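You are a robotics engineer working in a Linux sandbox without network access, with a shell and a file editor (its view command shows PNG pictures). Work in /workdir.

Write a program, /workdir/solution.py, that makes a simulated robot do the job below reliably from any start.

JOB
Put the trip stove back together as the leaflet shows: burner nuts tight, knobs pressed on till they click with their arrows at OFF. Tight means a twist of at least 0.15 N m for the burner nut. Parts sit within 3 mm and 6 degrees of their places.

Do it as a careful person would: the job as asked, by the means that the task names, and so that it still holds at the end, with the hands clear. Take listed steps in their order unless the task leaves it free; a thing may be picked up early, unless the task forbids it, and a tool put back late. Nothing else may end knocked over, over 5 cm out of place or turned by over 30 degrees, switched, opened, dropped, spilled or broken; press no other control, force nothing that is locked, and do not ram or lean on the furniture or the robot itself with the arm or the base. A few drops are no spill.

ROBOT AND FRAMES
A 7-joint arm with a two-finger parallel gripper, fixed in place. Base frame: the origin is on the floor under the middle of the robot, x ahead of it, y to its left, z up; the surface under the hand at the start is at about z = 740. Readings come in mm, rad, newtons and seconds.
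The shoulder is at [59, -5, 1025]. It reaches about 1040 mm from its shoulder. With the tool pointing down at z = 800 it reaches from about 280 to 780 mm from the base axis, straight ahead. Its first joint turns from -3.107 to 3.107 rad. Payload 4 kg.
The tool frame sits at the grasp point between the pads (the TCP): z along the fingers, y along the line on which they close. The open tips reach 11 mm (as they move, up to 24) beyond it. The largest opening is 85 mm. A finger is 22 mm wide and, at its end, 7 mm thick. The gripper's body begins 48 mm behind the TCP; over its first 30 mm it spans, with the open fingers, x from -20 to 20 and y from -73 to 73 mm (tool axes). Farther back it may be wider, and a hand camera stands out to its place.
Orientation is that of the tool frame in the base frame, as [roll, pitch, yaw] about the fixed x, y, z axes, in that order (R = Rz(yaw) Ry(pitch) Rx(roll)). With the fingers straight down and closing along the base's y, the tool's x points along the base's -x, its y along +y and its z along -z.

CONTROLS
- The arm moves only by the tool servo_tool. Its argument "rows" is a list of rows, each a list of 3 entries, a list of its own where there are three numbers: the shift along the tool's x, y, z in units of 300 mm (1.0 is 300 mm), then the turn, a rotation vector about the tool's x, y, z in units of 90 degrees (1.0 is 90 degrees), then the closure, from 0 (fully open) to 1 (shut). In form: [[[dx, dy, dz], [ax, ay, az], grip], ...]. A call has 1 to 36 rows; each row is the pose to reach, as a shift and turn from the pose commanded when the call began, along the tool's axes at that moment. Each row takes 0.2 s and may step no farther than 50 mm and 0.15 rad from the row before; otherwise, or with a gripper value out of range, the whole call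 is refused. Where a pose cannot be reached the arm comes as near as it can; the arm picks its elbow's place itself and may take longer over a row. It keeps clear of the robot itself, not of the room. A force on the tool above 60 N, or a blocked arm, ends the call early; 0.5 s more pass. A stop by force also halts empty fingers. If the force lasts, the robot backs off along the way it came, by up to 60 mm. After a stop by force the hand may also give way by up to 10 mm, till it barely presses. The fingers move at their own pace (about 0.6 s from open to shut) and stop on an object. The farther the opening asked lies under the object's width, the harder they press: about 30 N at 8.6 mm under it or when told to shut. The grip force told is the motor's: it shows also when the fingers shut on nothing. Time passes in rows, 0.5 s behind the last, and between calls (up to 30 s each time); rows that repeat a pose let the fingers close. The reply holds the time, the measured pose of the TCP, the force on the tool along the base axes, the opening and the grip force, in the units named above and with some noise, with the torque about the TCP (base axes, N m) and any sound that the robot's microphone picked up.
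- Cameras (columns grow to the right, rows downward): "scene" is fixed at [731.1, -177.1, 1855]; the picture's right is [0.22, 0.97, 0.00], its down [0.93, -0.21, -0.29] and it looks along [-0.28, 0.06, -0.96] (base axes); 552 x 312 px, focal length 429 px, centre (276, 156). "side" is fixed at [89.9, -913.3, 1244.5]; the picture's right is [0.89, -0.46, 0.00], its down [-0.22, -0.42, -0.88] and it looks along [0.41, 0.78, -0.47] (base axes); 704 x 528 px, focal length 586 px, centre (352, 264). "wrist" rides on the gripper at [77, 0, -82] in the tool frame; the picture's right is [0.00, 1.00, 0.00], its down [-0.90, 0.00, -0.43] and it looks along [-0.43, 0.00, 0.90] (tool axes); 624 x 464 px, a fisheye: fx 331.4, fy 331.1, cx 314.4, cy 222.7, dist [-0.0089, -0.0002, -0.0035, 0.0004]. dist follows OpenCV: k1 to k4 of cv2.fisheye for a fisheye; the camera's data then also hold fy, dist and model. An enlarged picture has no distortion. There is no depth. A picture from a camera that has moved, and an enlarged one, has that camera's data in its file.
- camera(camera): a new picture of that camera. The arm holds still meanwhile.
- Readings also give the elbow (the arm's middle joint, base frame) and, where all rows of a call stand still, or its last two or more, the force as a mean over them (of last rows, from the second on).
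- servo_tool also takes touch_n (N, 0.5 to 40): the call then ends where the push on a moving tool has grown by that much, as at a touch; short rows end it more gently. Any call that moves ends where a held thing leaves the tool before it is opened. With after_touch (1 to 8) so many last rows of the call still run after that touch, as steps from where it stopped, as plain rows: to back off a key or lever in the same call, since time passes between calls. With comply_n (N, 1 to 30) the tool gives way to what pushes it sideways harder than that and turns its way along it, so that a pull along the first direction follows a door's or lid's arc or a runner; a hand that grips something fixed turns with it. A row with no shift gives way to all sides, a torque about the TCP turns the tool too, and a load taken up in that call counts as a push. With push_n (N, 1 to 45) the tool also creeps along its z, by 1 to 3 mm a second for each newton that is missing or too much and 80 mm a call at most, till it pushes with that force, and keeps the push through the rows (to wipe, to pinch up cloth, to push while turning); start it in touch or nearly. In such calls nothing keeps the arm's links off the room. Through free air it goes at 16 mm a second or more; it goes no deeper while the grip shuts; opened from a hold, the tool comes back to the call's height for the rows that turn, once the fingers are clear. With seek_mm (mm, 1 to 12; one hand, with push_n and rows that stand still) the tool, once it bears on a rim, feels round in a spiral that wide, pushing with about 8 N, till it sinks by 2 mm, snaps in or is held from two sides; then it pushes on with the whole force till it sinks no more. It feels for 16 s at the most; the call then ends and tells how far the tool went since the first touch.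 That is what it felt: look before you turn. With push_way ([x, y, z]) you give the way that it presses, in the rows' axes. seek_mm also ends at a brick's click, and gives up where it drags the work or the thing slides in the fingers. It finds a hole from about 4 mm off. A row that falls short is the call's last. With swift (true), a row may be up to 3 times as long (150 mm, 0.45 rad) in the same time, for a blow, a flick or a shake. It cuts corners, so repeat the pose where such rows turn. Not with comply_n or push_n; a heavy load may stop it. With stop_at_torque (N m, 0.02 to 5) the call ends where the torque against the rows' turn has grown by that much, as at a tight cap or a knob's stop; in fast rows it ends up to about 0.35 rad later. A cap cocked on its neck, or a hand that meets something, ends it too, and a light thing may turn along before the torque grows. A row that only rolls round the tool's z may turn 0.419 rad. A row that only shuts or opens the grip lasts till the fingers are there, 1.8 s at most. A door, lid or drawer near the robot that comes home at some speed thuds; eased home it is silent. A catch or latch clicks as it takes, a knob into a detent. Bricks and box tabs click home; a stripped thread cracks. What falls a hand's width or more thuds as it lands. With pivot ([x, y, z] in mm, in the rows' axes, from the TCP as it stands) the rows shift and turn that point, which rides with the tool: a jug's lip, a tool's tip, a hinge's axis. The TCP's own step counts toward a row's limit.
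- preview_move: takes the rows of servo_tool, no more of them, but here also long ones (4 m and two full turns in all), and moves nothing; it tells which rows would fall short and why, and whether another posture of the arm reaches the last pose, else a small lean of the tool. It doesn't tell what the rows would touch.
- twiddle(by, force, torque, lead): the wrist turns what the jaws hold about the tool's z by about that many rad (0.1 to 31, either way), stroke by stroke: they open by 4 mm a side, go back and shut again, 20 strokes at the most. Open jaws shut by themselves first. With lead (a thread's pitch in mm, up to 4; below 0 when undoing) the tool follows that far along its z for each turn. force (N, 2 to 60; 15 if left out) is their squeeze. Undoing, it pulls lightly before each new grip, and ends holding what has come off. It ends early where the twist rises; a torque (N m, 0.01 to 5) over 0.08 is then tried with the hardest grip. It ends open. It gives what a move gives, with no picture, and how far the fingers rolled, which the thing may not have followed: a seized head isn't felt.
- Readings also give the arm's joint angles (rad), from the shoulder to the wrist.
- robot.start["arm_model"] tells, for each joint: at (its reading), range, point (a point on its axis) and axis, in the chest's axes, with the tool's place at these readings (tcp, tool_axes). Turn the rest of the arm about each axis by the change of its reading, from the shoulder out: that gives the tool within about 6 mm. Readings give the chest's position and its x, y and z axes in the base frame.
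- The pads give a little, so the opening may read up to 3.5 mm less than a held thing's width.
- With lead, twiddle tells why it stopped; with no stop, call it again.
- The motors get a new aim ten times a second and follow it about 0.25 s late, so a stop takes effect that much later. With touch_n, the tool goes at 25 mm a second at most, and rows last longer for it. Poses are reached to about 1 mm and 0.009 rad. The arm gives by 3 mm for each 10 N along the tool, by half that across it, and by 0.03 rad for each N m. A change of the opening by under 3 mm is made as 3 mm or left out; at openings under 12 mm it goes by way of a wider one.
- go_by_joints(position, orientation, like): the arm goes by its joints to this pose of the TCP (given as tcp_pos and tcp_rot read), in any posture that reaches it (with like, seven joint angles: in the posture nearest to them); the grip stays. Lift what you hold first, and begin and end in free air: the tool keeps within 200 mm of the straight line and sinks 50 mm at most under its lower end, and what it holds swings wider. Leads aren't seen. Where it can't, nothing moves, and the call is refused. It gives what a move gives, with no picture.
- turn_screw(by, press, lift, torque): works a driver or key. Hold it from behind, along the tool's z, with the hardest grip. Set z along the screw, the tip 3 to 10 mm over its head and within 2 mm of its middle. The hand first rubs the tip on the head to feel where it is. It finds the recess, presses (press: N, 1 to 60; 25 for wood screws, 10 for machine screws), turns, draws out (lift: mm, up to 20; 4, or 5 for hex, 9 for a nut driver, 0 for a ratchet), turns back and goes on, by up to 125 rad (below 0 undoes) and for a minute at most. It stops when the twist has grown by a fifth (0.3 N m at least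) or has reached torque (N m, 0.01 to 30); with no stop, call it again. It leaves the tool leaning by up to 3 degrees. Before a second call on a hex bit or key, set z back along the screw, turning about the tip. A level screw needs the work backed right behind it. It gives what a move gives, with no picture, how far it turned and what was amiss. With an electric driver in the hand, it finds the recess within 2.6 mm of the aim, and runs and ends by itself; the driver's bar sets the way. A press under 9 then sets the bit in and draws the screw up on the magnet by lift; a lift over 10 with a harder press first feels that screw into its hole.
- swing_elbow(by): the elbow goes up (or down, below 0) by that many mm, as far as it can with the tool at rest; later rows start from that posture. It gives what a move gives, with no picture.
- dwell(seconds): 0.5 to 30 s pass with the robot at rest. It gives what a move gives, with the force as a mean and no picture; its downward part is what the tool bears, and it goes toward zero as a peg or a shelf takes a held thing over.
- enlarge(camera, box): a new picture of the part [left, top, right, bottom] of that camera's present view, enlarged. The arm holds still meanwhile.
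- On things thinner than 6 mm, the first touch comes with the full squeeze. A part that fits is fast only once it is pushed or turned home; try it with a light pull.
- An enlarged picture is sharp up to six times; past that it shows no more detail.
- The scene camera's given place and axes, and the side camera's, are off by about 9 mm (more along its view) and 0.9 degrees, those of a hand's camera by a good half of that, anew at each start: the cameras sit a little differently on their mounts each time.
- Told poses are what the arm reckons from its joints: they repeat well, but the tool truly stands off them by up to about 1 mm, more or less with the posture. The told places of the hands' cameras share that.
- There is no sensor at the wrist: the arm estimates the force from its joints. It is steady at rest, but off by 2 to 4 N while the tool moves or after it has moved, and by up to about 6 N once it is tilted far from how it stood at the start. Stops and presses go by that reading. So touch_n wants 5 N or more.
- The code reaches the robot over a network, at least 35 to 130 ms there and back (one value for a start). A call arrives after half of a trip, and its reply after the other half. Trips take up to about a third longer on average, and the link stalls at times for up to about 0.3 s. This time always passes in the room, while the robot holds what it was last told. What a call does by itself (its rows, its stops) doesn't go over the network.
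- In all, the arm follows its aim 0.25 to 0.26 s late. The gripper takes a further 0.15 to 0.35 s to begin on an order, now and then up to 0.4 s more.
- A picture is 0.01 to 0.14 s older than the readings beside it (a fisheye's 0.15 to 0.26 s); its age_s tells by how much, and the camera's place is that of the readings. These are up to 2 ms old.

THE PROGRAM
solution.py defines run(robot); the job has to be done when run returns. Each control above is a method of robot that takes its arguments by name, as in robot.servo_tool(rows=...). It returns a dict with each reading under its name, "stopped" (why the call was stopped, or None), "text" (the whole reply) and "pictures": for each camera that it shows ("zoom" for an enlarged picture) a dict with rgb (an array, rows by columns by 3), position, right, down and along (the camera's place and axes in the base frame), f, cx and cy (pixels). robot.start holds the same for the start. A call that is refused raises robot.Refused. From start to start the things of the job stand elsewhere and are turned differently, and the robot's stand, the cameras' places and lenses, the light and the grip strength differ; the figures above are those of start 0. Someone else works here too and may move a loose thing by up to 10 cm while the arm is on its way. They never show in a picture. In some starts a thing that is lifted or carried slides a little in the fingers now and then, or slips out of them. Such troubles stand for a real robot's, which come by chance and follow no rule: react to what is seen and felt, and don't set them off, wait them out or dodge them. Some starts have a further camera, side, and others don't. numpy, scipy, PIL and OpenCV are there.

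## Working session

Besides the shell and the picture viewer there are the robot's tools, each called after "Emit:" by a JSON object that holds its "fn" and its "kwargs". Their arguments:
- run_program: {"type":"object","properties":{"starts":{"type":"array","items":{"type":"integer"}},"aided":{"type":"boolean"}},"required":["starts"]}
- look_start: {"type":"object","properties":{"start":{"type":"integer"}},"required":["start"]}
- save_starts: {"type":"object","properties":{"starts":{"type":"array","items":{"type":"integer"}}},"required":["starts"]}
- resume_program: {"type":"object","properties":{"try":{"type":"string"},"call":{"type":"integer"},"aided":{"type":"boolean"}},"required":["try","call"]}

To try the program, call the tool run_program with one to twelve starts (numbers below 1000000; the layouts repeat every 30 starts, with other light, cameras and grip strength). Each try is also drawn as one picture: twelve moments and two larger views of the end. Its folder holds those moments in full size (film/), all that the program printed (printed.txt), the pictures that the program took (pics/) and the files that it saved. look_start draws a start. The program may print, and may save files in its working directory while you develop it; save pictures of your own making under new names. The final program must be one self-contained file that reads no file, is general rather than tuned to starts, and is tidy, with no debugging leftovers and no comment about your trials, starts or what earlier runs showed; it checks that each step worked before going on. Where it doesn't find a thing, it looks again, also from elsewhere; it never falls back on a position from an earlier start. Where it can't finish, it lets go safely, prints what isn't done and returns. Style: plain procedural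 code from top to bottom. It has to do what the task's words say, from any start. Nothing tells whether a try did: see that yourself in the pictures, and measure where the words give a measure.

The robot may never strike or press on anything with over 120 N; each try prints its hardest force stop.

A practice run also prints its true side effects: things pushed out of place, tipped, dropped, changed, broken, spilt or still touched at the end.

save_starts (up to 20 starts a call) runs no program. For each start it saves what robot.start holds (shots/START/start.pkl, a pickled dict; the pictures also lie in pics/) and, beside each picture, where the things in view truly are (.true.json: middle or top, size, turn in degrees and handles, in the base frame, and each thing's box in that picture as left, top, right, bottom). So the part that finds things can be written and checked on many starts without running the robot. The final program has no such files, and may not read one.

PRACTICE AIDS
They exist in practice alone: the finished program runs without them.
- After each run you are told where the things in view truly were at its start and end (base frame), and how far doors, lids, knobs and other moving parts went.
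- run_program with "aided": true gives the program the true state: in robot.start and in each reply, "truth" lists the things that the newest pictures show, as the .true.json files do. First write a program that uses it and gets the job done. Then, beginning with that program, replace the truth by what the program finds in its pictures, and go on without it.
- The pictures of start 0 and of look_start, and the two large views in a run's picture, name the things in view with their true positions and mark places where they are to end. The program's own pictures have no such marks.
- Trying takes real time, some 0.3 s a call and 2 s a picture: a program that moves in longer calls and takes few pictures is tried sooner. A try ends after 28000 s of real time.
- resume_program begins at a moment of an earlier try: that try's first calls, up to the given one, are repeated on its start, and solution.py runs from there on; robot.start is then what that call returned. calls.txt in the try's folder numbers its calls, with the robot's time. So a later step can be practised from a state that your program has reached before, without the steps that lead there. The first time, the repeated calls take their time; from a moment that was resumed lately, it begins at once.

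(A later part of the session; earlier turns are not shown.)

```bash
cd /workdir && cat src/09_job.py src/dev.py src/t8.py
```

```text
# ---------------------------------------------------------------- putting a fallen part right

def find_fallen(kind, points):
    """Searches round one point after another for a part that is on no list, and takes a closer look at it."""
    find = find_fallen_bar if kind == BAR else partial(find_fallen_round, kind)
    for point in points:
        part = find(look_about(table_point(point) + 40 * UP, 280), point, 190)
        say("search", kind, point, part)
        if part is not None:
            middle = middle_of(part["kind"], part["pose"])
            views = look_about(middle, 220, KINDS[kind]["half"][0] + 45)
            part = find(views, middle, 25) or part
            return dict(part, upturned=is_upturned(views, kind, part["pose"]))
    return None


def turn_over(part):
    """Takes a round part that lies upside down on the stove's top, stands it on its rim, takes it anew and
    tips it on to its foot. A knob stands on its rib."""
    kind, ground = part["kind"], np.array([*part["pose"][0][:2], S.stove[0][2]])
    (radius, thickness), width = KINDS[kind]["circles"][0], KINDS[kind]["width"]
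    position, middle = ground + (KINDS[kind]["height"] - thickness) * UP, ground + radius * UP
    heading = bearing(ground) + np.copysign(1.15, wrap(bearing(ground) - back_heading()))
    taken = position, about_z(heading)
    pick, steep, shallow = holding(kind, taken, -0.96), attitude(heading, -0.45), attitude(heading, np.pi / 2 - 0.96)
    standing = middle - shallow @ ((position + thickness / 2 * UP - pick[0]) @ pick[1]), shallow
    again, tipped = [(middle - (tip_length(width) - 8) * axes[:, 2], axes) for axes in (steep, shallow)]
    say("turn over", kind, "%.2f" % wrap(heading - bearing(ground)), [int(reach_fault(p)) for p in (pick, standing, again)], clearance([pick, standing], hand_shape(width + 10)[10:], obstacles()))
    go_home(bearing(ground))
    travel((ground + 80 * UP, attitude(bearing(ground))))
    if grasp(part, (pick, width + 10, taken, taken)) is None:
        return
    arrived = settle(*lifted(standing, 14))
    gap = lower_to(standing[0][2] - 1, 6)
    say("on rim %.1f" % gap, S.now["grip_width"], S.now["ft_force"], S.now["joint angles"])
    jaws(width + 10)
    if arrived and move(*lifted(again, 6)) and settle(*again):
        jaws(0)
        say("again", S.now["grip_width"])
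        rise(10)
        move(*lifted(tipped, 10))
        gap = lower_to(tipped[0][2] - radius / 4, 6)
        say("tipped %.1f" % gap, S.now["grip_width"], S.now["ft_force"])
    let_go(kind)


def stand_up(part):
    """Takes a bar that lies with its legs to the left, turns the hand on its side and so stands the bar
    in the last pair of sockets. True if it has let go of it there."""
    taken = part["pose"][0], part["pose"][1] @ about_z(np.pi)
    standing = on_stove(*BAR_PLACES[-1][:2], 57) + 5 * S.stove[1][:, 0], S.stove[1] @ [[0, 0, -1], [1, 0, 0], [0, -1, 0]]
    for lean in (-0.2, -0.3, -0.4, -0.5, -0.6, -0.7):
        pick = holding(LYING_BAR, taken, lean)
        if np.linalg.norm(wrist_of(carrying(standing, grip_of(pick, taken))) - S.shoulder) < 660:
            break
    held = grasp(part, (pick, 28, taken, taken))
    if held is None:
        return False
    travel(lifted(carrying(standing, held["grip"]), 45), held)
    for x, z in ((0, 0), (0, 2.5), (0, -2.5), (2.5, 0), (-2.5, 0), (5, 0), (-5, 0)):
        if not in_hand(LYING_BAR) or catch_up():
            break
        goal = carrying(shifted(standing, np.array([x, 0, z, 0, 0, 0.0])), held["grip"])
        settle(*lifted(goal, 24), held["grip"][0] + held["grip"][1] @ [0, 57, 5])
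        say("standing", grip_of(standing, held_pose(held))[0], np.degrees(Rotation.from_matrix(grip_of(standing, held_pose(held))[1]).as_rotvec()), S.now["joint angles"])
        short = lower_to(goal[0][2] + 5, 10)
        say("stand", x, z, lean, "%.1f" % short, S.now["ft_force"], S.now["stopped"])
        if short < 4 and in_hand(LYING_BAR):
            jaws(24)
            move(*lifted(S.aim, -45, S.aim[1][:, 2]), step=15)
            rise(120)
            S.held = None
            return True
        rise(16, step=8)
        pause()
    rise(90)
    if in_hand(LYING_BAR):
        set_down(held, taken)
    return False


def stands_again(kind, pose):
    """Looks whether a bar or a screen stands in the cups or the slot at a pose, and lists it as loose if so."""
    seen = seen_near(kind, pose, thorough=True)
    if seen is None or abs(seen[0][2] - pose[0][2]) > 5:
        return False
    S.loose.append(dict(kind=kind, pose=(np.array([*seen[0][:2], pose[0][2]]), about_z(yaw_of(seen[1]))), score=9, distance=0))
    return True


def recover(kind, origin, place, point):
    """Searches for a part that has gone astray near a point and sets it where it can be taken as before.
    A bar or a screen that stood askew is kept in the hand and given back."""
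    avoid = []
    bench = on_stove(0, -85), S.stove[1] @ about_z(np.pi / 2)
    lay_by = on_stove(-330, -20, -STOVE_HEIGHT), S.stove[1] @ about_z(-np.pi / 2)
    if kind in RACKED and np.hypot(*(point - origin[0])[:2]) < 170 and stands_again(kind, origin):
        return None
    for _ in range(0 if kind == SCREEN else 9):
        part = find_fallen(kind, [point, (point + origin[0]) / 2, origin[0], on_stove(0, 0)])
        if part is None:
            return None
        position, axes = part["pose"]
        flat = position[2] < table_point(position)[2] + 3 and tilt_of(axes) < 0.35
        say("FALLEN", part["kind"], grip_of(S.stove, part["pose"])[0], "tilt %.0f" % np.degrees(tilt_of(axes)), "score %.2f" % part["score"], flat, "UPTURNED" * bool(part["upturned"]))
        if flat:
            part["pose"] = table_point(position), about_z(yaw_of(axes))
        if flat and kind in ROUND and not part["upturned"]:
            note(dict(part, distance=200))
            return None
        part.update(fallen=True, origin=origin)
        if part["upturned"] and np.hypot(*(position - bench[0])[:2]) < 12 and tilt_of(axes) < 0.35:
            turn_over(part)
            point = bench[0]
            continue
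        offset, turn = grip_of(lay_by, part["pose"])
        if flat and kind == BAR and np.linalg.norm(offset) < 70 and abs(yaw_of(turn)) < 0.7:
            stood = stand_up(part)
            point = tool_pose()[0]
            if stood and stands_again(BAR, place_of(BAR, BAR_PLACES[-1])):
                return None
            continue
        goal = bench if part["upturned"] else origin if kind in ROUND else place if part["kind"] in RACKED else lay_by
        plan = plan_grasp(part, goal, avoid)
        held = grasp(part, plan)
        if held is None:
            avoid.append(yaw_of(plan[2][1]))
        elif part["kind"] in RACKED:
            return held
        else:
            set_down(held, plan[3])
        point = tool_pose()[0]
    return None


# ---------------------------------------------------------------- the job

def place_of(kind, spot):
    return on_stove(*spot[:2], KINDS[kind]["seat"]), S.stove[1] @ about_z(spot[2])


def fasten(kind, place, gap):
    """Tightens a nut or presses a knob on; the other parts just sit. gap: how far over its seat the part is."""
    return tighten(place, gap) if kind == NUT else press_knob(place) if kind == KNOB else True


def mount(kind, spot):
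    """Fetches a part of a kind, sets it at its spot on the stove and makes sure that it is there."""
    held, avoid = None, []
    for _ in range(12):
        held = held or fetch(kind, place_of(kind, spot), avoid)
        if held is None:
            continue
        gap = insert(held)
        if gap is None and in_hand(kind):
            say("STUCK", kind, S.now["stopped"])
            set_down(held, held["origin"])
        else:
            if gap is None: say("LOST", kind, S.now["stopped"])
            let_go(kind)
        point, place = tool_pose()[0], place_of(kind, spot)
        done = gap is not None and fasten(kind, place, gap) and (kind in ROUND or gap < 2.5) and is_there(kind, place)
        if not done and np.hypot(*(point - place[0])[:2]) < 120:
            say("NOT SEATED", kind)
            done = is_there(kind, place, thorough=True) and fasten(kind, place, 0)
        if done:
            S.mounted.append(dict(kind=kind, pose=place))
            return
        held, avoid = recover(kind, held["origin"], place, point), []
    raise GiveUp(f"a {kind} could not be mounted")


def steps():
    """The leaflet's steps in their order: a kind of part and its spot on the stove (x, y, turn)."""
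    burners = [(kind, (x, y, np.pi / 2)) for kind in (PAN, BRASS, COPPER, PLATE, NUT) for x, y in POSTS[::-1]]
    return (burners + [(KNOB, (x, y, np.pi / 2)) for x, y in STEMS[::-1]]
            + [(BAR, spot) for spot in BAR_PLACES] + [(SCREEN, spot) for spot in SCREEN_PLACES])


def withdraw():
    """Puts down what is still held and takes the hand clear."""
    if S.held is not None and in_hand(S.held["kind"]):
        set_down(S.held, S.held["origin"])
    rise(max(0.0, TABLE_Z + 260 - S.aim[0][2]))
    jaws(FULL_OPENING)


def run(robot):
    begin(robot)
    to_do = dev_steps(steps())
    try:
        views = find_stove()
        say("stove", S.stove[0], np.degrees(yaw_of(S.stove[1])), S.fix[:3], np.degrees(S.fix[3:]))
        S.leaflet = (on_stove(0, 140, -STOVE_HEIGHT), S.stove[1]), 330
        find_leaflet(views + survey(ROUND + RACKED))
        say("found", {kind: sum(part["kind"] == kind for part in S.loose) for kind in KINDS})
        while to_do:
            mount(*to_do[0])
            to_do.pop(0)
        print("The stove is put together.")
    except (GiveUp, robot.Refused) as reason:
        print(f"Stopped: {reason}.\nNot mounted: " + ", ".join(kind for kind, _ in to_do))
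    withdraw()


# ================= development only
import pickle, time
DEVLOG = []
_look = look
def look(at=None, radius=0.0):
    import inspect
    view = _look(at, radius)
    rec = {k: v for k, v in view.items() if k not in ("image", "rgb")}
    rec.update(png=cv2.imencode(".png", view["rgb"], [cv2.IMWRITE_PNG_COMPRESSION, 1])[1], tag=[f.function for f in inspect.stack(0)[1:4] if f.function not in ("look_at", "look_about")][0], t=S.now["t"], zoom=at is not None, at=at,
               truth=S.now.get("truth"), joints=S.now["joint angles"],
               state={k: v for k, v in vars(S).items() if k not in ("robot", "now", "lens")})
    with open("log.pkl", "ab") as f:
        pickle.dump(rec, f)
    return view
def say(*a):
    if a and str(a[0]) in ("LOST", "STUCK", "NOT SEATED", "ASTRAY", "FALLEN", "DROP", "stand"):
        print("[%6.1f]" % S.now["t"], *[str(x)[:40] for x in a])
    with open("say.txt", "a") as f:
        print("[%6.1f]" % S.now["t"], *a, file=f)
np.set_printoptions(precision=2, suppress=True, linewidth=200)
_begin = begin
def begin(robot):
    class R:
        Refused = robot.Refused
        start = robot.start
        def __getattr__(self, name):
            def call(**k):
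                r = getattr(robot, name)(**k)
                if "tcp_pos" in r:
                    with open("calls.pkl", "ab") as f:
                        pickle.dump((name, k, {a: b for a, b in r.items() if a != "pictures"}), f)
                    if "heard" in r["text"]:
                        say("HEARD", name, r["text"].split("heard")[1].split("\n")[0])
                return r
            return call
    _begin(R())
def dev_steps(s):
    return s
def dev_force(kind, attempt):
    return False
_follow = follow
DROP = []
def follow(poses, **options):
    if DROP and len(poses) > 6 and not options:
        k, width = DROP.pop()
        k = min(k, len(poses) - 3)
        batch = poses[:k + 3]
        origin, axes = S.aim
        rows = [[list((p - origin) @ axes / 300), list(Rotation.from_matrix(axes.T @ a).as_rotvec() / (np.pi / 2)),
                 S.closure if i < k else 1 - (width + 9) / FULL_OPENING] for i, (p, a) in enumerate(batch)]
        S.now = S.robot.servo_tool(rows=rows)
        S.closure = rows[-1][2]
        S.aim = batch[-1]
        say("DROP", k)
        return False
    return _follow(poses, **options)
_insert = insert
TRIED = set()
def insert(held):
    n = len(S.mounted)
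    rng = np.random.default_rng(n + int(abs(S.robot.start["pictures"]["wrist"]["rgb"].astype(int).sum())))
    if n not in TRIED and dev_drop(n, held["kind"], rng):
        TRIED.add(n)
        DROP.append((int(rng.integers(2, 9)), KINDS[held["kind"]]["width"]))
    return _insert(held)
def dev_drop(n, kind, rng):
    return n in (12, 14) or n in (4, 10) and rng.random() < 0.5
def dev_steps(s):
    return s[:16]
```

```bash
cd /workdir && cat src/05b_strays.py src/08_set.py
```

```text
# ---------------------------------------------------------------- finding a part that has fallen

def middle_of(kind, pose):
    return pose[0] + pose[1][:, 2] * KINDS[kind]["height"] / 2


def is_known(kind, pose):
    """Whether a pose is, near enough, that of a part which is on the lists."""
    return any(np.linalg.norm(middle_of(kind, pose) - middle_of(part["kind"], part["pose"])) < 9
               for part in S.loose + S.mounted if part["kind"] == kind)


def find_fallen_round(kind, views, point, half):
    """A round part that may lie tilted, on the stove or on another part, or None."""
    def judge(seed, tilt=(0, 0)):
        pose = shifted(seed["pose"], np.r_[0, 0, 0, tilt, 0.0])
        pose = fit(views, OUTLINES[kind], pose, (5, 5, 12, 0.2, 0.2, 0), (5, 2.5, 1.2))
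        stray = not is_known(kind, pose) and any(right_colour(view, kind, pose) for view in views)
        return dict(kind=kind, pose=pose, score=stray * (agreement(views, OUTLINES[kind], pose, 0.7) - 0.1 * tilt_of(pose[1])))

    seeds = []
    for view in views:
        for level in (0, 12, 55, 67, 79, 91):
            seeds += find_kind(view, kind, table_point(point) + level * UP, half, least=0.33)[:4]
    seeds = sorted((seed for seed in seeds if not is_known(kind, seed["pose"])), key=lambda seed: -judge(seed)["score"])
    found = [judge(seed, tilt) for seed in seeds[:10] for tilt in ((0, 0), (0.25, 0), (-0.25, 0), (0, 0.25), (0, -0.25))]
    return max((part for part in found if part["score"] > 0.5), key=lambda part: part["score"], default=None)


def is_upturned(views, kind, pose):
    """Whether a knob shows no white arrow, or a ring none of its ribs."""
    if kind == KNOB:
        colours = [colours_at(view, pose, circle(6, KINDS[KNOB]["height"])[:, :3]) for view in views]
        return np.median([max(seen[:, 1] / seen[:, 0], default=0.7) for seen in colours]) < 0.7
    if kind in (BRASS, COPPER):
        track = pose[0] + circle(0.72 * KINDS[kind]["half"][0], KINDS[kind]["height"])[:, :3] @ pose[1].T
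        shades = [np.log(sample(view, project(view, track)[None])[0].mean(1) + 10) for view in views]
        ribs = 2 * abs(np.fft.rfft(shades))[:, KINDS[kind]["ribs"]] / len(track)
        say("ribs", ribs * 100)
        return ribs.max() < 0.012
    return False


def paint_volume(kind, views, corner, counts, cell):
    """For each cell of a block of space, how deep it lies in the patches of a kind's colour in all views."""
    points = corner + cell * np.stack(np.meshgrid(*map(np.arange, counts), indexing="ij"), -1).reshape(-1, counts[2], 3)
    depths = []
    for view in views:
        red, green, blue = np.moveaxis((view["image"] + 6) / S.white, -1, 0)
        paint = (red < 0.9 * green if kind == SCREEN else (blue > 0.85 * red) & (red > 0.85 * green) & (green < 0.55)).astype(np.uint8)
        depth = cv2.distanceTransform(paint, cv2.DIST_L2, 5) - cv2.distanceTransform(1 - paint, cv2.DIST_L2, 5)
        depth = sample(dict(image=depth), project(view, points)) * np.linalg.norm(points - view["camera"][0], axis=-1) / view["f"]
        depths.append(np.where(in_sight(view, points), depth.clip(-12, 5), np.nan))
    seen = np.isfinite(depths).sum(0)
    return np.where(seen > 1, np.nansum(depths, 0) / np.maximum(seen, 1), -4).reshape(counts), points.reshape(*counts, 3)


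def find_fallen_bar(views, point, half):
    """A bar that may lie anyhow, or None: many guesses, each bettered by small random steps."""
    cell, corner = 3.0, table_point(point) - [half + 80, half + 80, 3]
    volume, points = paint_volume(BAR, views, corner, (int((half + 80) / 1.5),) * 2 + (50,), cell)
    known = [footprint(part["kind"], part["pose"]) for part in S.loose + S.mounted if part["kind"] in (BAR, PLATE)]
    dark = np.argwhere(volume > -4)
    for box in known:
        places = points[tuple(dark.T)]
        volume[tuple(dark[(side_distance(places, [box])[:, 0] < 4) & (abs(places[:, 2] - box[6] + 6) < 26)].T)] = -4
    rail = np.array([[x, 0, 0] for x in np.linspace(-74, 74, 13)])
    shape = np.vstack([rail, [[x, 0, -z] for x in (-70, 70) for z in np.linspace(12, 54, 6)]])

    def scores(guesses, model):
        axes = Rotation.from_euler("xyz", guesses[:, 3:]).as_matrix()
        places = (guesses[:, None, :3] + model @ axes.transpose(0, 2, 1) - corner) / cell
        return map_coordinates(volume, np.moveaxis(places, -1, 0), order=1, cval=-12).mean(1)

    seeds, random = points[volume > 1.5], np.random.default_rng(0)
    if not len(seeds):
        return None
    guesses = np.hstack([random.choice(seeds, 150000), random.uniform([0, -0.7, 0], [0, 0.7, np.pi], (150000, 3))])
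    guesses = np.repeat(guesses[np.argsort(-scores(guesses, rail))[:250]], 12, 0)
    guesses[:, 3] = random.uniform(-np.pi, np.pi, len(guesses))
    for size in np.geomspace(7, 0.2, 120):
        tries = guesses + size * random.normal(size=guesses.shape) * (random.random(guesses.shape) < 0.4) * [1, 1, 1, 0.04, 0.015, 0.015]
        old, new = scores(guesses, shape), scores(tries, shape)
        guesses = np.where((new > old)[:, None], tries, guesses)[np.argsort(-np.maximum(old, new))[:int(len(old) * 0.98)]]
    kind, axes = BAR, Rotation.from_euler("xyz", guesses[0, 3:]).as_matrix()
    if tilt_of(axes) > 0.85:
        side = np.copysign(1, axes[2, 1])
        kind, axes = LYING_BAR, axes @ [[-side, 0, 0], [0, 0, side], [0, 1, 0]]
    pose = guesses[0, :3] - (57 if kind == BAR else 5) * axes[:, 2], axes
    pose = fit(views, OUTLINES[kind], pose, (2, 2, 2, 0.15 * (kind != BAR), 0.03, 0.02), (4, 2.5, 1.5))
    score = agreement(views, OUTLINES[kind], pose, 1.0)
    return dict(kind=kind, pose=pose, score=score) if score > 0.55 and not is_known(kind, pose) else None


# ---------------------------------------------------------------- setting a part in

def held_pose(held):
    position, axes = tool_pose()
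    return position + axes @ held["grip"][0], axes @ held["grip"][1]


def measure_round(held):
    """Looks at a round part in the hand and corrects its pose in the tool's frame."""
    kind, known = held["kind"], held_pose(held)
    view, outline = look_at(kind, known), OUTLINES[kind]
    expected = known[0], view["tool"][1] @ FLIP @ Rotation.from_rotvec([0, held["pitch"], 0]).as_matrix()
    level, level_score = best_fit([view], outline, expected, [(0, 0, 0), (-3, 0, 0), (3, 0, 0)], (3, 1, 0, 0, 0, 0), 0.3)
    slid, slid_score = best_fit([view], outline, level, [(0, 0, 0), (-2, 0, -3), (-4, 0, -6)], (4, 1, 4, 0, 0.08, 0), 0.3)
    shift, turn = grip_of(expected, slid)
    moved = slid_score > level_score + 0.08 and (abs(shift[2]) > 2.5 or abs(turn[0, 2]) > 0.07)
    say("in hand", kind, grip_of(expected, level)[0], "%.2f" % level_score, shift, "%.1f %.2f" % (np.degrees(turn[0, 2]), slid_score), "MOVED" * bool(moved))
    if max(level_score, slid_score) < 0.4:
        return
    pose = slid if moved else level
    if moved:
        held["pitch"] += np.arcsin(turn[0, 2])
    held["grip"] = grip_of(view["tool"], (pose[0], pose[1] @ expected[1].T @ known[1]))
    held["grip"][0][1] = 0


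def measure_end(held, starts):
    """Looks where the end of a held bar or screen is and corrects its pose in the tool's frame."""
    kind, known = held["kind"], held_pose(held)
    outline, forward = OUTLINES[kind], np.sign(held["grip"][1][0, 0])
    end = outline[outline[:, 0] * forward > KINDS[kind]["half"][0] - 18]
    view = look(top_of(kind, known) + forward * KINDS[kind]["half"][0] * known[1][:, 0], 25)
    pose, score = best_fit([view], end, known, [(x, 0, 0) for x in starts], (2, 1, 0, 0, 0, 0), 0.4)
    say("end", kind, grip_of(known, pose)[0], "%.2f" % score)
    if score > 0.6:
        held["grip"][0][0] = grip_of(view["tool"], pose)[0][0]


def grip_anew(held):
    """Stands a bar or a screen on the bare top between the burners and takes it again, which levels it
    and takes out a slide."""
    kind, heading = held["kind"], back_heading()
    spot = on_stove(0, -15), about_z(heading if held["grip"][1][0, 0] > 0 else heading + np.pi)
    goal = carrying(spot, held["grip"])
    if not travel(lifted(goal, depth_of(kind) + 14), held):
        return
    gap = lower_to(goal[0][2] - 5, 16)
    if not in_hand(kind):
        return
    move([*S.aim[0][:2], tool_pose()[0][2] - 0.5])
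    jaws(KINDS[kind]["width"] + 6)
    lower_to(holding(kind, spot, -held["pitch"])[0][2], 7)
    jaws(0)
    pause()
    old = held["grip"][0].copy()
    held["grip"][0][2] += (held_pose(held)[0][2] - spot[0][2]) / np.cos(held["pitch"])
    measure_end(held, (0, -4, 4, -8, 8))
    say("stood gap %.1f" % gap, old, held["grip"][0], S.now["grip_width"])


def insert(held):
    """Lowers a held part on to its place. Gives how far over its seat it has come to rest, or None if it
    does not go in or has left the hand."""
    kind, racked, placed = held["kind"], held["kind"] in RACKED, held["placed"]
    entry = KINDS[kind]["entry"]
    for attempt, offset in enumerate([(0, 0), (0, 0), (1.4, 0), (-1.4, 0), (0, 1.6), (0, -1.6), (0, 0)]):
        if racked and (attempt or held["fallen"] or kind == SCREEN and S.now["grip_width"] > 4.5 or dev_force(kind, attempt)):
            grip_anew(held)
        aim = on_stove(*(placed[0] + placed[1] @ [*offset, 0])), S.stove[1] @ placed[1]
        arrived = in_hand(kind) and travel(lifted(carrying(aim, held["grip"]), entry + depth_of(kind) + 8), held)
        if not in_hand(kind):
            return None
        if not arrived or not attempt and not stove_in_place(held):
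            say("ASTRAY", arrived, S.now["stopped"])
            find_stove_again(held)
            continue
        measure_end(held, (0,)) if racked else measure_round(held)
        goal = carrying(aim, held["grip"])
        if racked:
            move(*lifted(goal, entry + depth_of(kind) + 6))
            lower_to(goal[0][2] + entry + 8, 7)
        if not S.now["stopped"]:
            settle(*lifted(goal, entry + (8 if racked else depth_of(kind) + 6)), held["grip"][0] * racked)
            say("settled", grip_of(aim, held_pose(held))[0], np.degrees(Rotation.from_matrix(grip_of(aim, held_pose(held))[1]).as_rotvec()))
            lower_to(goal[0][2] - 4, 12 if racked else 8)
        gap = tool_pose()[0][2] - goal[0][2]
        say("insert", kind, offset, "gap %.1f" % gap, (tool_pose()[0] - goal[0])[:2], S.now["ft_force"], S.now["grip_width"], (S.now["stopped"] or "")[:20])
        if kind == NUT and 7.5 < gap < 14 and in_hand(kind):
            follow([S.aim] * 4, push_n=10, seek_mm=4)
            gap = tool_pose()[0][2] - goal[0][2]
            say("seek", "gap %.1f" % gap, (tool_pose()[0] - goal[0])[:2], S.now["stopped"])
        if not in_hand(kind):
            return None
        if gap < {NUT: 7.5, BAR: 9, SCREEN: 15}.get(kind, 5):
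            return gap
        rise(entry + 10, step=10)
    return None


def twiddle(by, torque):
    """Turns the nut between the jaws. Gives how far the fingers rolled."""
    S.now = S.robot.twiddle(by=by, force=15, torque=torque, lead=1)
    S.aim, S.closure = tool_pose(), 1 - S.now["grip_width"] / FULL_OPENING
    say("twiddle", by, torque, S.now["tcp_pos"], S.now["tcp_rot"], S.now["text"].split("1.0]]")[-1].replace("\n", " | "))
    return S.now["fingers rolled"]


def tighten(place, gap):
    """Runs a nut that sits on its stud down the thread and draws it tight. True if it stopped as a tight one does."""
    S.closure = 1 - (KINDS[NUT]["width"] + 9) / FULL_OPENING
    tool = holding(NUT, (place[0] + (gap + 1.5) * UP, about_z(back_heading())), 0)
    travel(lifted(tool, 30))
    settle(*lifted(tool, 14))
    settle(*tool)
    turned, tight = 0.0, False
    for _ in range(6):
        rolled = twiddle(float(np.clip(41 - turned, 4, 14)), 0.2)
        turned += rolled
        tight = bool(S.now["stopped"]) and (turned > 33 or rolled < 0.5)
        if tight:
            twiddle(1.5, 0.4)
            break
        settle(np.array([*tool[0][:2], tool[0][2] - min(turned, 39) / (2 * np.pi)]), S.aim[1])
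    rise(25)
    move(*lifted(tool, 40))
    pause()
    return tight


def arrow_error(place):
    """How far the arrow of the knob at a place is turned from OFF."""
    view = look_at(KNOB, place)
    pose = arrow_pose(view, fit([view], OUTLINES[KNOB], place, (1, 1, 2, 0, 0, 0), (2.5, 1.2, 0.6)))
    say("arrow %.1f" % np.degrees(wrap(yaw_of(pose[1]) - yaw_of(place[1]))))
    return wrap(yaw_of(pose[1]) - yaw_of(place[1]))


def press_knob(place):
    """Takes a knob that sits on its stem by the rib, turns its arrow to OFF and presses it on. True if it clicked."""
    off = yaw_of(place[1])
    down = place[0] + (15.5 + tip_length(10)) * UP
    for _ in range(6):
        S.closure = 1 - 22 / FULL_OPENING
        travel((down + 30 * UP, attitude(off)))
        error = arrow_error(place)
        heading, turn = off + wrap(2 * error) / 2, np.clip(error, -1, 1)
        settle(down + 18 * UP, attitude(heading))
        if lower_to(down[2], 7) < 4:
            jaws(0)
        say("rib", S.now["grip_width"], tool_pose()[0] - down, S.now["ft_force"])
        if abs(S.now["grip_width"] - 10) < 2:
            move(S.aim[0], attitude(heading - turn))
            for force in (12, 24, 32, 40) if turn == error else ():
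                follow([S.aim] * 6, push_n=force)
                say("press", force, tool_pose()[0] - down, S.now["ft_force"], S.now["text"].split("heard")[1:])
                if "heard" in S.now["text"]:
                    jaws(22)
                    rise(45)
                    pause()
                    catch_up()
                    return abs(arrow_error(place)) < np.radians(5)
        jaws(22)
        rise(45)
        pause()
        catch_up()
    return False
```

```bash
cd /workdir && cat src/03_see.py src/04_stove.py
```

```text
# ---------------------------------------------------------------- pictures

def told_camera(picture):
    axes = np.column_stack([picture["right"], picture["down"], picture["along"]])
    return np.array(picture["position"], float), Rotation.from_matrix(axes).as_matrix()


def corrected(camera, fix):
    return camera[0] + camera[1] @ fix[:3], camera[1] @ Rotation.from_rotvec(fix[3:]).as_matrix()


def camera_at(pose):
    return pose[0] + pose[1] @ S.mount[0], pose[1] @ S.mount[1]


def project(view, points, camera=None):
    """Array columns and rows at which points appear in a view."""
    eye, axes = camera or corrected(view["camera"], S.fix)
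    x, y, z = np.moveaxis((points - eye) @ axes, -1, 0)
    if "dist" in view:
        radius = np.maximum(np.hypot(x, y), 1e-9)
        angle = np.arctan2(radius, z)
        scale = angle * np.polyval([*view["dist"][::-1], 1], angle ** 2) / radius
    else:
        scale = 1 / np.maximum(z, 1e-3)
    return np.stack([view["cx"] + view["f"] * x * scale, view["cy"] + view.get("fy", view["f"]) * y * scale], -1) - 0.5


def look(at=None, radius=0.0):
    """A picture of the hand's camera: all of it, or enlarged round a point."""
    if at is None:
        view = dict(S.robot.camera(camera="wrist")["pictures"]["wrist"])
    else:
        camera = corrected(camera_at(tool_pose()), S.fix)
        size = np.array(S.lens["rgb"].shape[1::-1])
        half = np.clip(S.lens["f"] * radius / np.linalg.norm(at - camera[0]), 55, size[1] / 2 - 1)
        middle = np.clip(project(S.lens, at, camera), half, size - half)
        box = [int(v) for v in (*(middle - half), *(middle + half))]
        view = dict(S.robot.enlarge(camera="wrist", box=box)["pictures"]["zoom"])
    view.update(camera=told_camera(view), tool=tool_pose(), opening=S.now["grip_width"],
                image=cv2.GaussianBlur(view["rgb"].astype(np.float32), (0, 0), 0.7 if at is None else 1.2))
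    return view


def sample(view, pixels):
    pixels = pixels.astype(np.float32)
    return cv2.remap(view["image"], pixels[..., 0], pixels[..., 1], cv2.INTER_LINEAR, borderMode=cv2.BORDER_REPLICATE)


def behind_hand(view, points):
    position, axes = view["tool"]
    eye = (corrected(view["camera"], S.fix)[0] - position) @ axes
    sight = (points - position) @ axes - eye
    half, tip = view["opening"] / 2, tip_length(view["opening"])
    hidden = np.zeros(points.shape[:-1], bool)
    for x in (21, 16, 12, 8, 4, 0, -4, -8, -12):
        share = (x - eye[0]) / np.minimum(sight[..., 0], -1e-6)
        y, z = abs(eye[1] + share * sight[..., 1]), eye[2] + share * sight[..., 2]
        outer = np.interp(tip - z, [0, 18, 36, 60], [half + 10, half + 13, half + 24, 85])
        hidden |= (share < 1) & (z < (tip + 2 if x <= 12 else tip - 36)) & (y < outer) & ((y > half - 1.5) | (z < -42))
    return hidden


def behind_stove(eye, points):
    origin, axes = S.stove
    eye, points = (eye - origin) @ axes, (points - origin) @ axes
    crossing = points + (eye - points) * (points[..., 2] / (points[..., 2] - eye[2]))[..., None]
    return (points[..., 2] < -8) & (abs(crossing[..., 0]) < 212) & (abs(crossing[..., 1]) < 127)


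def in_sight(view, points):
    eye, axes = corrected(view["camera"], S.fix)
    pixels = project(view, points)
    sight = points - eye
    seen = (pixels > 3).all(-1) & (pixels < np.array(view["rgb"].shape[1::-1]) - 4).all(-1)
    seen &= (sight @ axes[:, 2] > 0.55 * np.linalg.norm(sight, axis=-1)) & ~behind_hand(view, points)
    return seen if S.stove is None else seen & ~behind_stove(eye, points)


def plan_view(view, middle, half, cell):
    """A view redrawn on a level square: its points, their colours and which of them are in sight."""
    steps = np.arange(-int(half / cell), int(half / cell) + 1) * cell
    points = middle + np.stack([*np.meshgrid(steps, steps), np.zeros((len(steps),) * 2)], -1)
    return points, sample(view, project(view, points)), in_sight(view, points)


# ---------------------------------------------------------------- outlines
# An outline is an array of rows: a point on an edge, the level outward normal there, and the sort of
# edge: any, one at a foot (seen only on the side that faces the camera), or one that is white inside.
ANY, FOOT, WHITE = 0, 1, 2


def circle(radius, z, sort=ANY):
    angles = np.linspace(0, 2 * np.pi, int(np.clip(4 * radius, 20, 96)), endpoint=False)
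    x, y = np.cos(angles), np.sin(angles)
    return np.column_stack([radius * x, radius * y, 0 * x + z, x, y, 0 * x, 0 * x + sort])


def polygon(corners, z, spacing, sort=ANY):
    """The corners go round anticlockwise."""
    rows = []
    for a, b in zip(np.array(corners, float), np.roll(corners, -1, 0)):
        length = np.linalg.norm(b - a)
        for share in np.linspace(0, 1, max(6, int(length / spacing)) + 4)[2:-2]:
            rows.append([*(a + share * (b - a)), z, (b[1] - a[1]) / length, (a[0] - b[0]) / length, 0, sort])
    return np.array(rows)


def rectangle(x, y, z, spacing, sort=ANY):
    return polygon([(-x, -y), (x, -y), (x, y), (-x, y)], z, spacing, sort)


STOVE_OUTLINE = rectangle(208, 123, -1.4, 6, WHITE)


def edge_field(channels, seen, weak, power):
    """Unit complex numbers that point across the edges, faded out where these are weaker than weak.

    With power 1 they point to the darker side; power 2 doubles the angle, so that the side does not count."""
    slopes = -(cv2.Sobel(channels, cv2.CV_32F, 1, 0) + 1j * cv2.Sobel(channels, cv2.CV_32F, 0, 1)) / 8
    field = np.atleast_3d(slopes ** power).mean(-1)
    return field / (abs(field) + weak ** power) * cv2.erode(seen.astype(np.uint8), np.ones((3, 3)))


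def votes(field, outline, yaw, cell, power):
    """For each cell, the share of the outline that lies on edges if its middle is put there."""
    points = (outline[:, :3] @ about_z(yaw).T)[:, :2] / cell
    size = int(abs(points).max()) + 2
    kernel = np.zeros((2 * size + 1,) * 2, np.complex64)
    columns, rows = np.rint(points + size).astype(int).T
    np.add.at(kernel, (rows, columns), ((outline[:, 3] + 1j * outline[:, 4]) * np.exp(1j * yaw)) ** power / len(outline))
    return sum(cv2.filter2D(part(field).astype(np.float32), -1, np.ascontiguousarray(part(kernel)),
                            borderType=cv2.BORDER_CONSTANT) for part in (np.real, np.imag))


def find_edges(view, outline, pose, reach):
    """Looks across an outline for the nearest clear edges, up to reach mm away.

    Gives the outline's points in sight, the pixels of their edges, the way across each in mm per pixel,
    and the contrast there."""
    points, normals = pose[0] + outline[:, :3] @ pose[1].T, outline[:, 3:6] @ pose[1].T
    eye, axes = corrected(view["camera"], S.fix)
    distance = np.linalg.norm(eye - points, axis=1)
    seen = in_sight(view, points) & ((outline[:, 6] != FOOT) | (((eye - points) * normals).sum(1) > 0.05 * distance))
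    if not seen.any():
        return outline[:0, :3], np.zeros((0, 2)), np.zeros((0, 2)), np.zeros(0)
    points, normals = points[seen], normals[seen]
    scale = view["f"] / (distance[seen] if "dist" in view else (points - eye) @ axes[:, 2])
    pixels = project(view, points)
    along = project(view, points + np.cross(pose[1][:, 2], normals) * 0.1) - pixels
    along /= np.linalg.norm(along, axis=1)[:, None]
    across = along[:, ::-1] * [-1, 1]
    count = int(2 * reach * scale.mean()) + 4
    steps = np.arange(-count, count + 1) * 0.5
    profile = sum(sample(view, (pixels + shift * along)[:, None] + steps[:, None] * across[:, None])
                  for shift in (-1.5, 0, 1.5)) / 3
    change = profile[:, :-2] - profile[:, 2:]
    slope = np.where(outline[seen, 6:] == WHITE, 1.7 * change[..., 2].clip(0), np.linalg.norm(change, axis=-1))
    peak = (slope[:, 1:-1] >= slope[:, 2:]) & (slope[:, 1:-1] >= slope[:, :-2])
    best = (slope[:, 1:-1] * peak * np.exp(-(steps[2:-2] / steps[-1]) ** 2)).argmax(1) + 1
    index = np.arange(len(best))
    before, at, after = (slope[index, best + k] for k in (-1, 0, 1))
    offset = steps[best + 1] + 0.5 * np.clip(0.5 * (before - after) / np.minimum(before - 2 * at + after, -1e-6), -1, 1)
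    contrast = at * peak[index, best - 1] / (profile[index, best + 1].mean(-1) + 30)
    return outline[seen, :3], pixels + offset[:, None] * across, across / scale[:, None], contrast


def misfit(view, edges, pose, camera=None):
    points, pixels, across, _ = edges
    return ((project(view, pose[0] + points @ pose[1].T, camera) - pixels) * across).sum(1)


def clear_edges(view, outline, pose, reach):
    edges = find_edges(view, outline, pose, reach)
    return [values[edges[3] > 0.04] for values in edges]


def shifted(pose, change):
    return pose[0] + pose[1] @ change[:3], pose[1] @ Rotation.from_rotvec(change[3:]).as_matrix()


def fit(views, outline, pose, slack, reaches):
    """Moves a pose till the outline lies on the edges of the views. slack: how far it may well be off,
    in its own axes (three shifts, three turns); 0 holds a value fast."""
    slack, amounts = np.array(slack, float), np.zeros(6)
    cameras = [corrected(view["camera"], S.fix) for view in views]

    def errors(values, found):
        moved = shifted(pose, values * slack)
        return np.concatenate([misfit(*case, moved, camera) for *case, camera in zip(views, found, cameras)] + [0.3 * values])

    for reach in reaches:
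        found = [clear_edges(view, outline, shifted(pose, amounts * slack), reach) for view in views]
        if sum(len(edges[0]) for edges in found) < 8:
            break
        amounts = least_squares(errors, amounts, args=(found,), loss="cauchy", f_scale=max(0.2, reach / 3), max_nfev=20).x
    return shifted(pose, amounts * slack)


def support(view, outline, pose, tolerance=0.5):
    """The share of an outline that is in sight, and the share of that which lies on edges."""
    edges = find_edges(view, outline, pose, 1.5 * tolerance)
    if len(edges[0]) < 8:
        return 0.0, 0.0
    on_edge = (abs(misfit(view, edges, pose)) < tolerance) & (edges[3] > 0.04)
    return len(on_edge) / (len(outline) - (outline[:, 6] == FOOT).sum() / 2), on_edge.mean()


def agreement(views, outline, pose, tolerance):
    """How well an outline lies on the edges of all views, from 0 to 1. Of three, two have to show it."""
    shares, goods = np.transpose([support(view, outline, pose, tolerance) for view in views])
    return shares @ goods / max(shares.sum(), 0.75 * len(views) - 0.74)


def best_fit(views, outline, pose, starts, slack, tolerance):
    """The best of the fits that begin at some shifts from a pose, and how well it agrees."""
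    poses = [fit(views, outline, shifted(pose, np.r_[start, 0, 0, 0.0]), slack, (2.5, 1.2, 0.6)) for start in starts]
    scores = [agreement(views, outline, pose, tolerance) for pose in poses]
    return poses[int(np.argmax(scores))], max(scores)


# ---------------------------------------------------------------- finding the stove

def spot_stove(view):
    """The pose of the white rectangle that faces the robot, or None."""
    middle = view["tool"][0] * [1, 1, 0] + (TABLE_Z + STOVE_HEIGHT) * UP
    points, colours, seen = plan_view(view, middle, 640, 4.0)
    field = edge_field(cv2.GaussianBlur(np.log(colours[..., 2] + 20), (0, 0), 1.6), seen, 0.04, 1)
    whiteness = cv2.blur(colours[..., 2] / (colours[..., 0] + 10) * seen, (40, 40)) / (cv2.blur(seen * 1.0, (40, 40)) + 1e-3)
    best = (-1.0, None)
    for yaw in bearing(middle) - np.pi / 2 + np.arange(-1.3, 1.3, 0.04):
        score = votes(field, STOVE_OUTLINE, yaw, 4.0, 1) * whiteness
        cell = np.unravel_index(score.argmax(), score.shape)
        if score[cell] > best[0]:
            best = score[cell], (points[cell], about_z(yaw))
    pose = fit([view], STOVE_OUTLINE, best[1], (20, 20, 10, 0.02, 0.02, 0.05), (20, 12, 6, 3))
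    share, good = support(view, STOVE_OUTLINE, pose, 2.0)
    return (pose[0], about_z(yaw_of(pose[1]))) if share > 0.45 and good > 0.7 else None


def calibrate():
    """Fits the stove's pose and the true place of the hand's camera to views of the white top."""
    views = []
    for x, y, z, turn, lean in ((0, -60, 280, 0, -0.23), (-115, 0, 135, 1.57, 0), (0, -20, 110, 0, 0.3),
                                (115, 0, 135, -1.57, 0), (0, 0, 110, 0, -0.42)):
        goal = on_stove(x, y, z), attitude(back_heading() + turn, lean)
        follow(between(S.aim, goal) + [goal] * 2)
        views.append(look())
    quality = solve_calibration(views)
    bare = np.array([[x, y, 0] for x in (-180, -20, 20, 180) for y in (-30, 0, 30, 55)])
    S.white = np.median(sample(views[0], project(views[0], S.stove[0] + bare @ S.stove[1].T)[None])[0], axis=0)
    return views if quality > 0.7 else None


def solve_calibration(views):
    rough = S.stove
    slack = np.array([6, 6, 6, 0.01, 0.01, 0.01, 20, 20, 20, 0.05])

    def unpack(amounts):
        values = amounts * slack
        return values[:6], shifted(rough, np.r_[values[6:9], 0, 0, values[9]])

    def errors(amounts, found):
        fix, stove = unpack(amounts)
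        return np.concatenate([misfit(view, edges, stove, corrected(view["camera"], fix))
                               for view, edges in zip(views, found)] + [0.3 * amounts])

    seen = [fit([view], STOVE_OUTLINE, rough, (10, 10, 10, 0.02, 0.02, 0.02), (16, 8, 3)) for view in views]
    amounts = np.zeros(10)
    for reach in (3.0, 2.0, 1.5):
        found = [clear_edges(view, STOVE_OUTLINE, pose, reach) for view, pose in zip(views, seen)]
        amounts = least_squares(errors, amounts, args=(found,), loss="soft_l1" if reach > 2 else "cauchy", f_scale=0.4).x
        S.fix, S.stove = unpack(amounts)
        seen = [S.stove] * len(views)
    return np.mean([support(view, STOVE_OUTLINE, S.stove, 1.0)[1] for view in views])


def find_stove():
    """Finds the stove and calibrates the camera on it. Gives the views that were taken of it."""
    for heading in (0.25, -0.3, 0.8, -0.85, 1.35):
        S.stove, S.fix = None, np.zeros(6)
        go_home(heading)
        S.stove = spot_stove(look())
        views = None if S.stove is None else calibrate()
        if views:
            return views
    raise GiveUp("the stove was not found")


def open_outline(view, held):
    """The stretches of the stove's outline that no screen hides."""
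    points = S.stove[0] + STOVE_OUTLINE[:, :3] @ S.stove[1].T
    lines = points[:, None] + (view["camera"][0] - points)[:, None] * np.linspace(0, 1, 80)[:, None]
    screens = [part["pose"] for part in S.mounted if part["kind"] == SCREEN]
    screens += [held_pose(held)] if held is not None and held["kind"] == SCREEN else []
    hidden = np.zeros(len(points), bool)
    for position, axes in screens:
        hidden |= (abs((lines - position) @ axes - 54 * UP) < [94, 6, 58]).all(-1).any(-1)
    return STOVE_OUTLINE[~hidden]


def stove_in_place(held):
    view = look()
    outline = open_outline(view, held)
    share, good = support(view, outline, S.stove, 1.8)
    return share * len(outline) < 25 or good > 0.4


def overview():
    return on_stove(0, -60, 280), attitude(back_heading(), -0.23)


def find_stove_again(held):
    """Looks at the stove from above. If it has moved, the parts on it have gone along."""
    travel(overview(), held)
    if stove_in_place(held):
        return
    old, S.stove = S.stove, None
    new = spot_stove(look())
    S.stove = old if new is None else (np.array([*new[0][:2], old[0][2]]), new[1])
    travel(overview(), held)
    view = look()
    S.stove = fit([view], open_outline(view, held), S.stove, (5, 5, 0, 0, 0, 0.02), (6, 3, 1.5))
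    for part in S.mounted:
        position, axes = grip_of(old, part["pose"])
        part["pose"] = on_stove(*position), S.stove[1] @ axes


def viewpoint(point, distance, slants=(0, 0.12, -0.12, 0.25, -0.25, 0.37, 0.5, 0.62)):
    """A pose from which the camera looks down on a point, at the first of the slants that is within reach."""
    heading = bearing(point)
    poses = []
    for slant in slants:
        axes = attitude(heading, -0.23 - slant)
        eye = point + about_z(heading) @ [-distance * np.sin(slant), 0, distance * np.cos(slant)]
        poses.append((eye - axes @ S.mount[0], axes))
    return min(poses, key=reach_fault)


def begin(robot):
    S.robot, S.now, S.lens = robot, robot.start, robot.start["pictures"]["wrist"]
    S.aim = tool_pose()
    S.closure = 0.0
    first, second = S.now["arm_model"]["point"][:2]
    S.shoulder = S.now["chest position"] + np.array([first[0], first[1], second[2]]) @ S.now["chest axes"]
    eye, axes = told_camera(S.lens)
    S.mount = (eye - S.aim[0]) @ S.aim[1], S.aim[1].T @ axes
    S.fix, S.stove, S.loose, S.mounted, S.held = np.zeros(6), None, [], [], None
```

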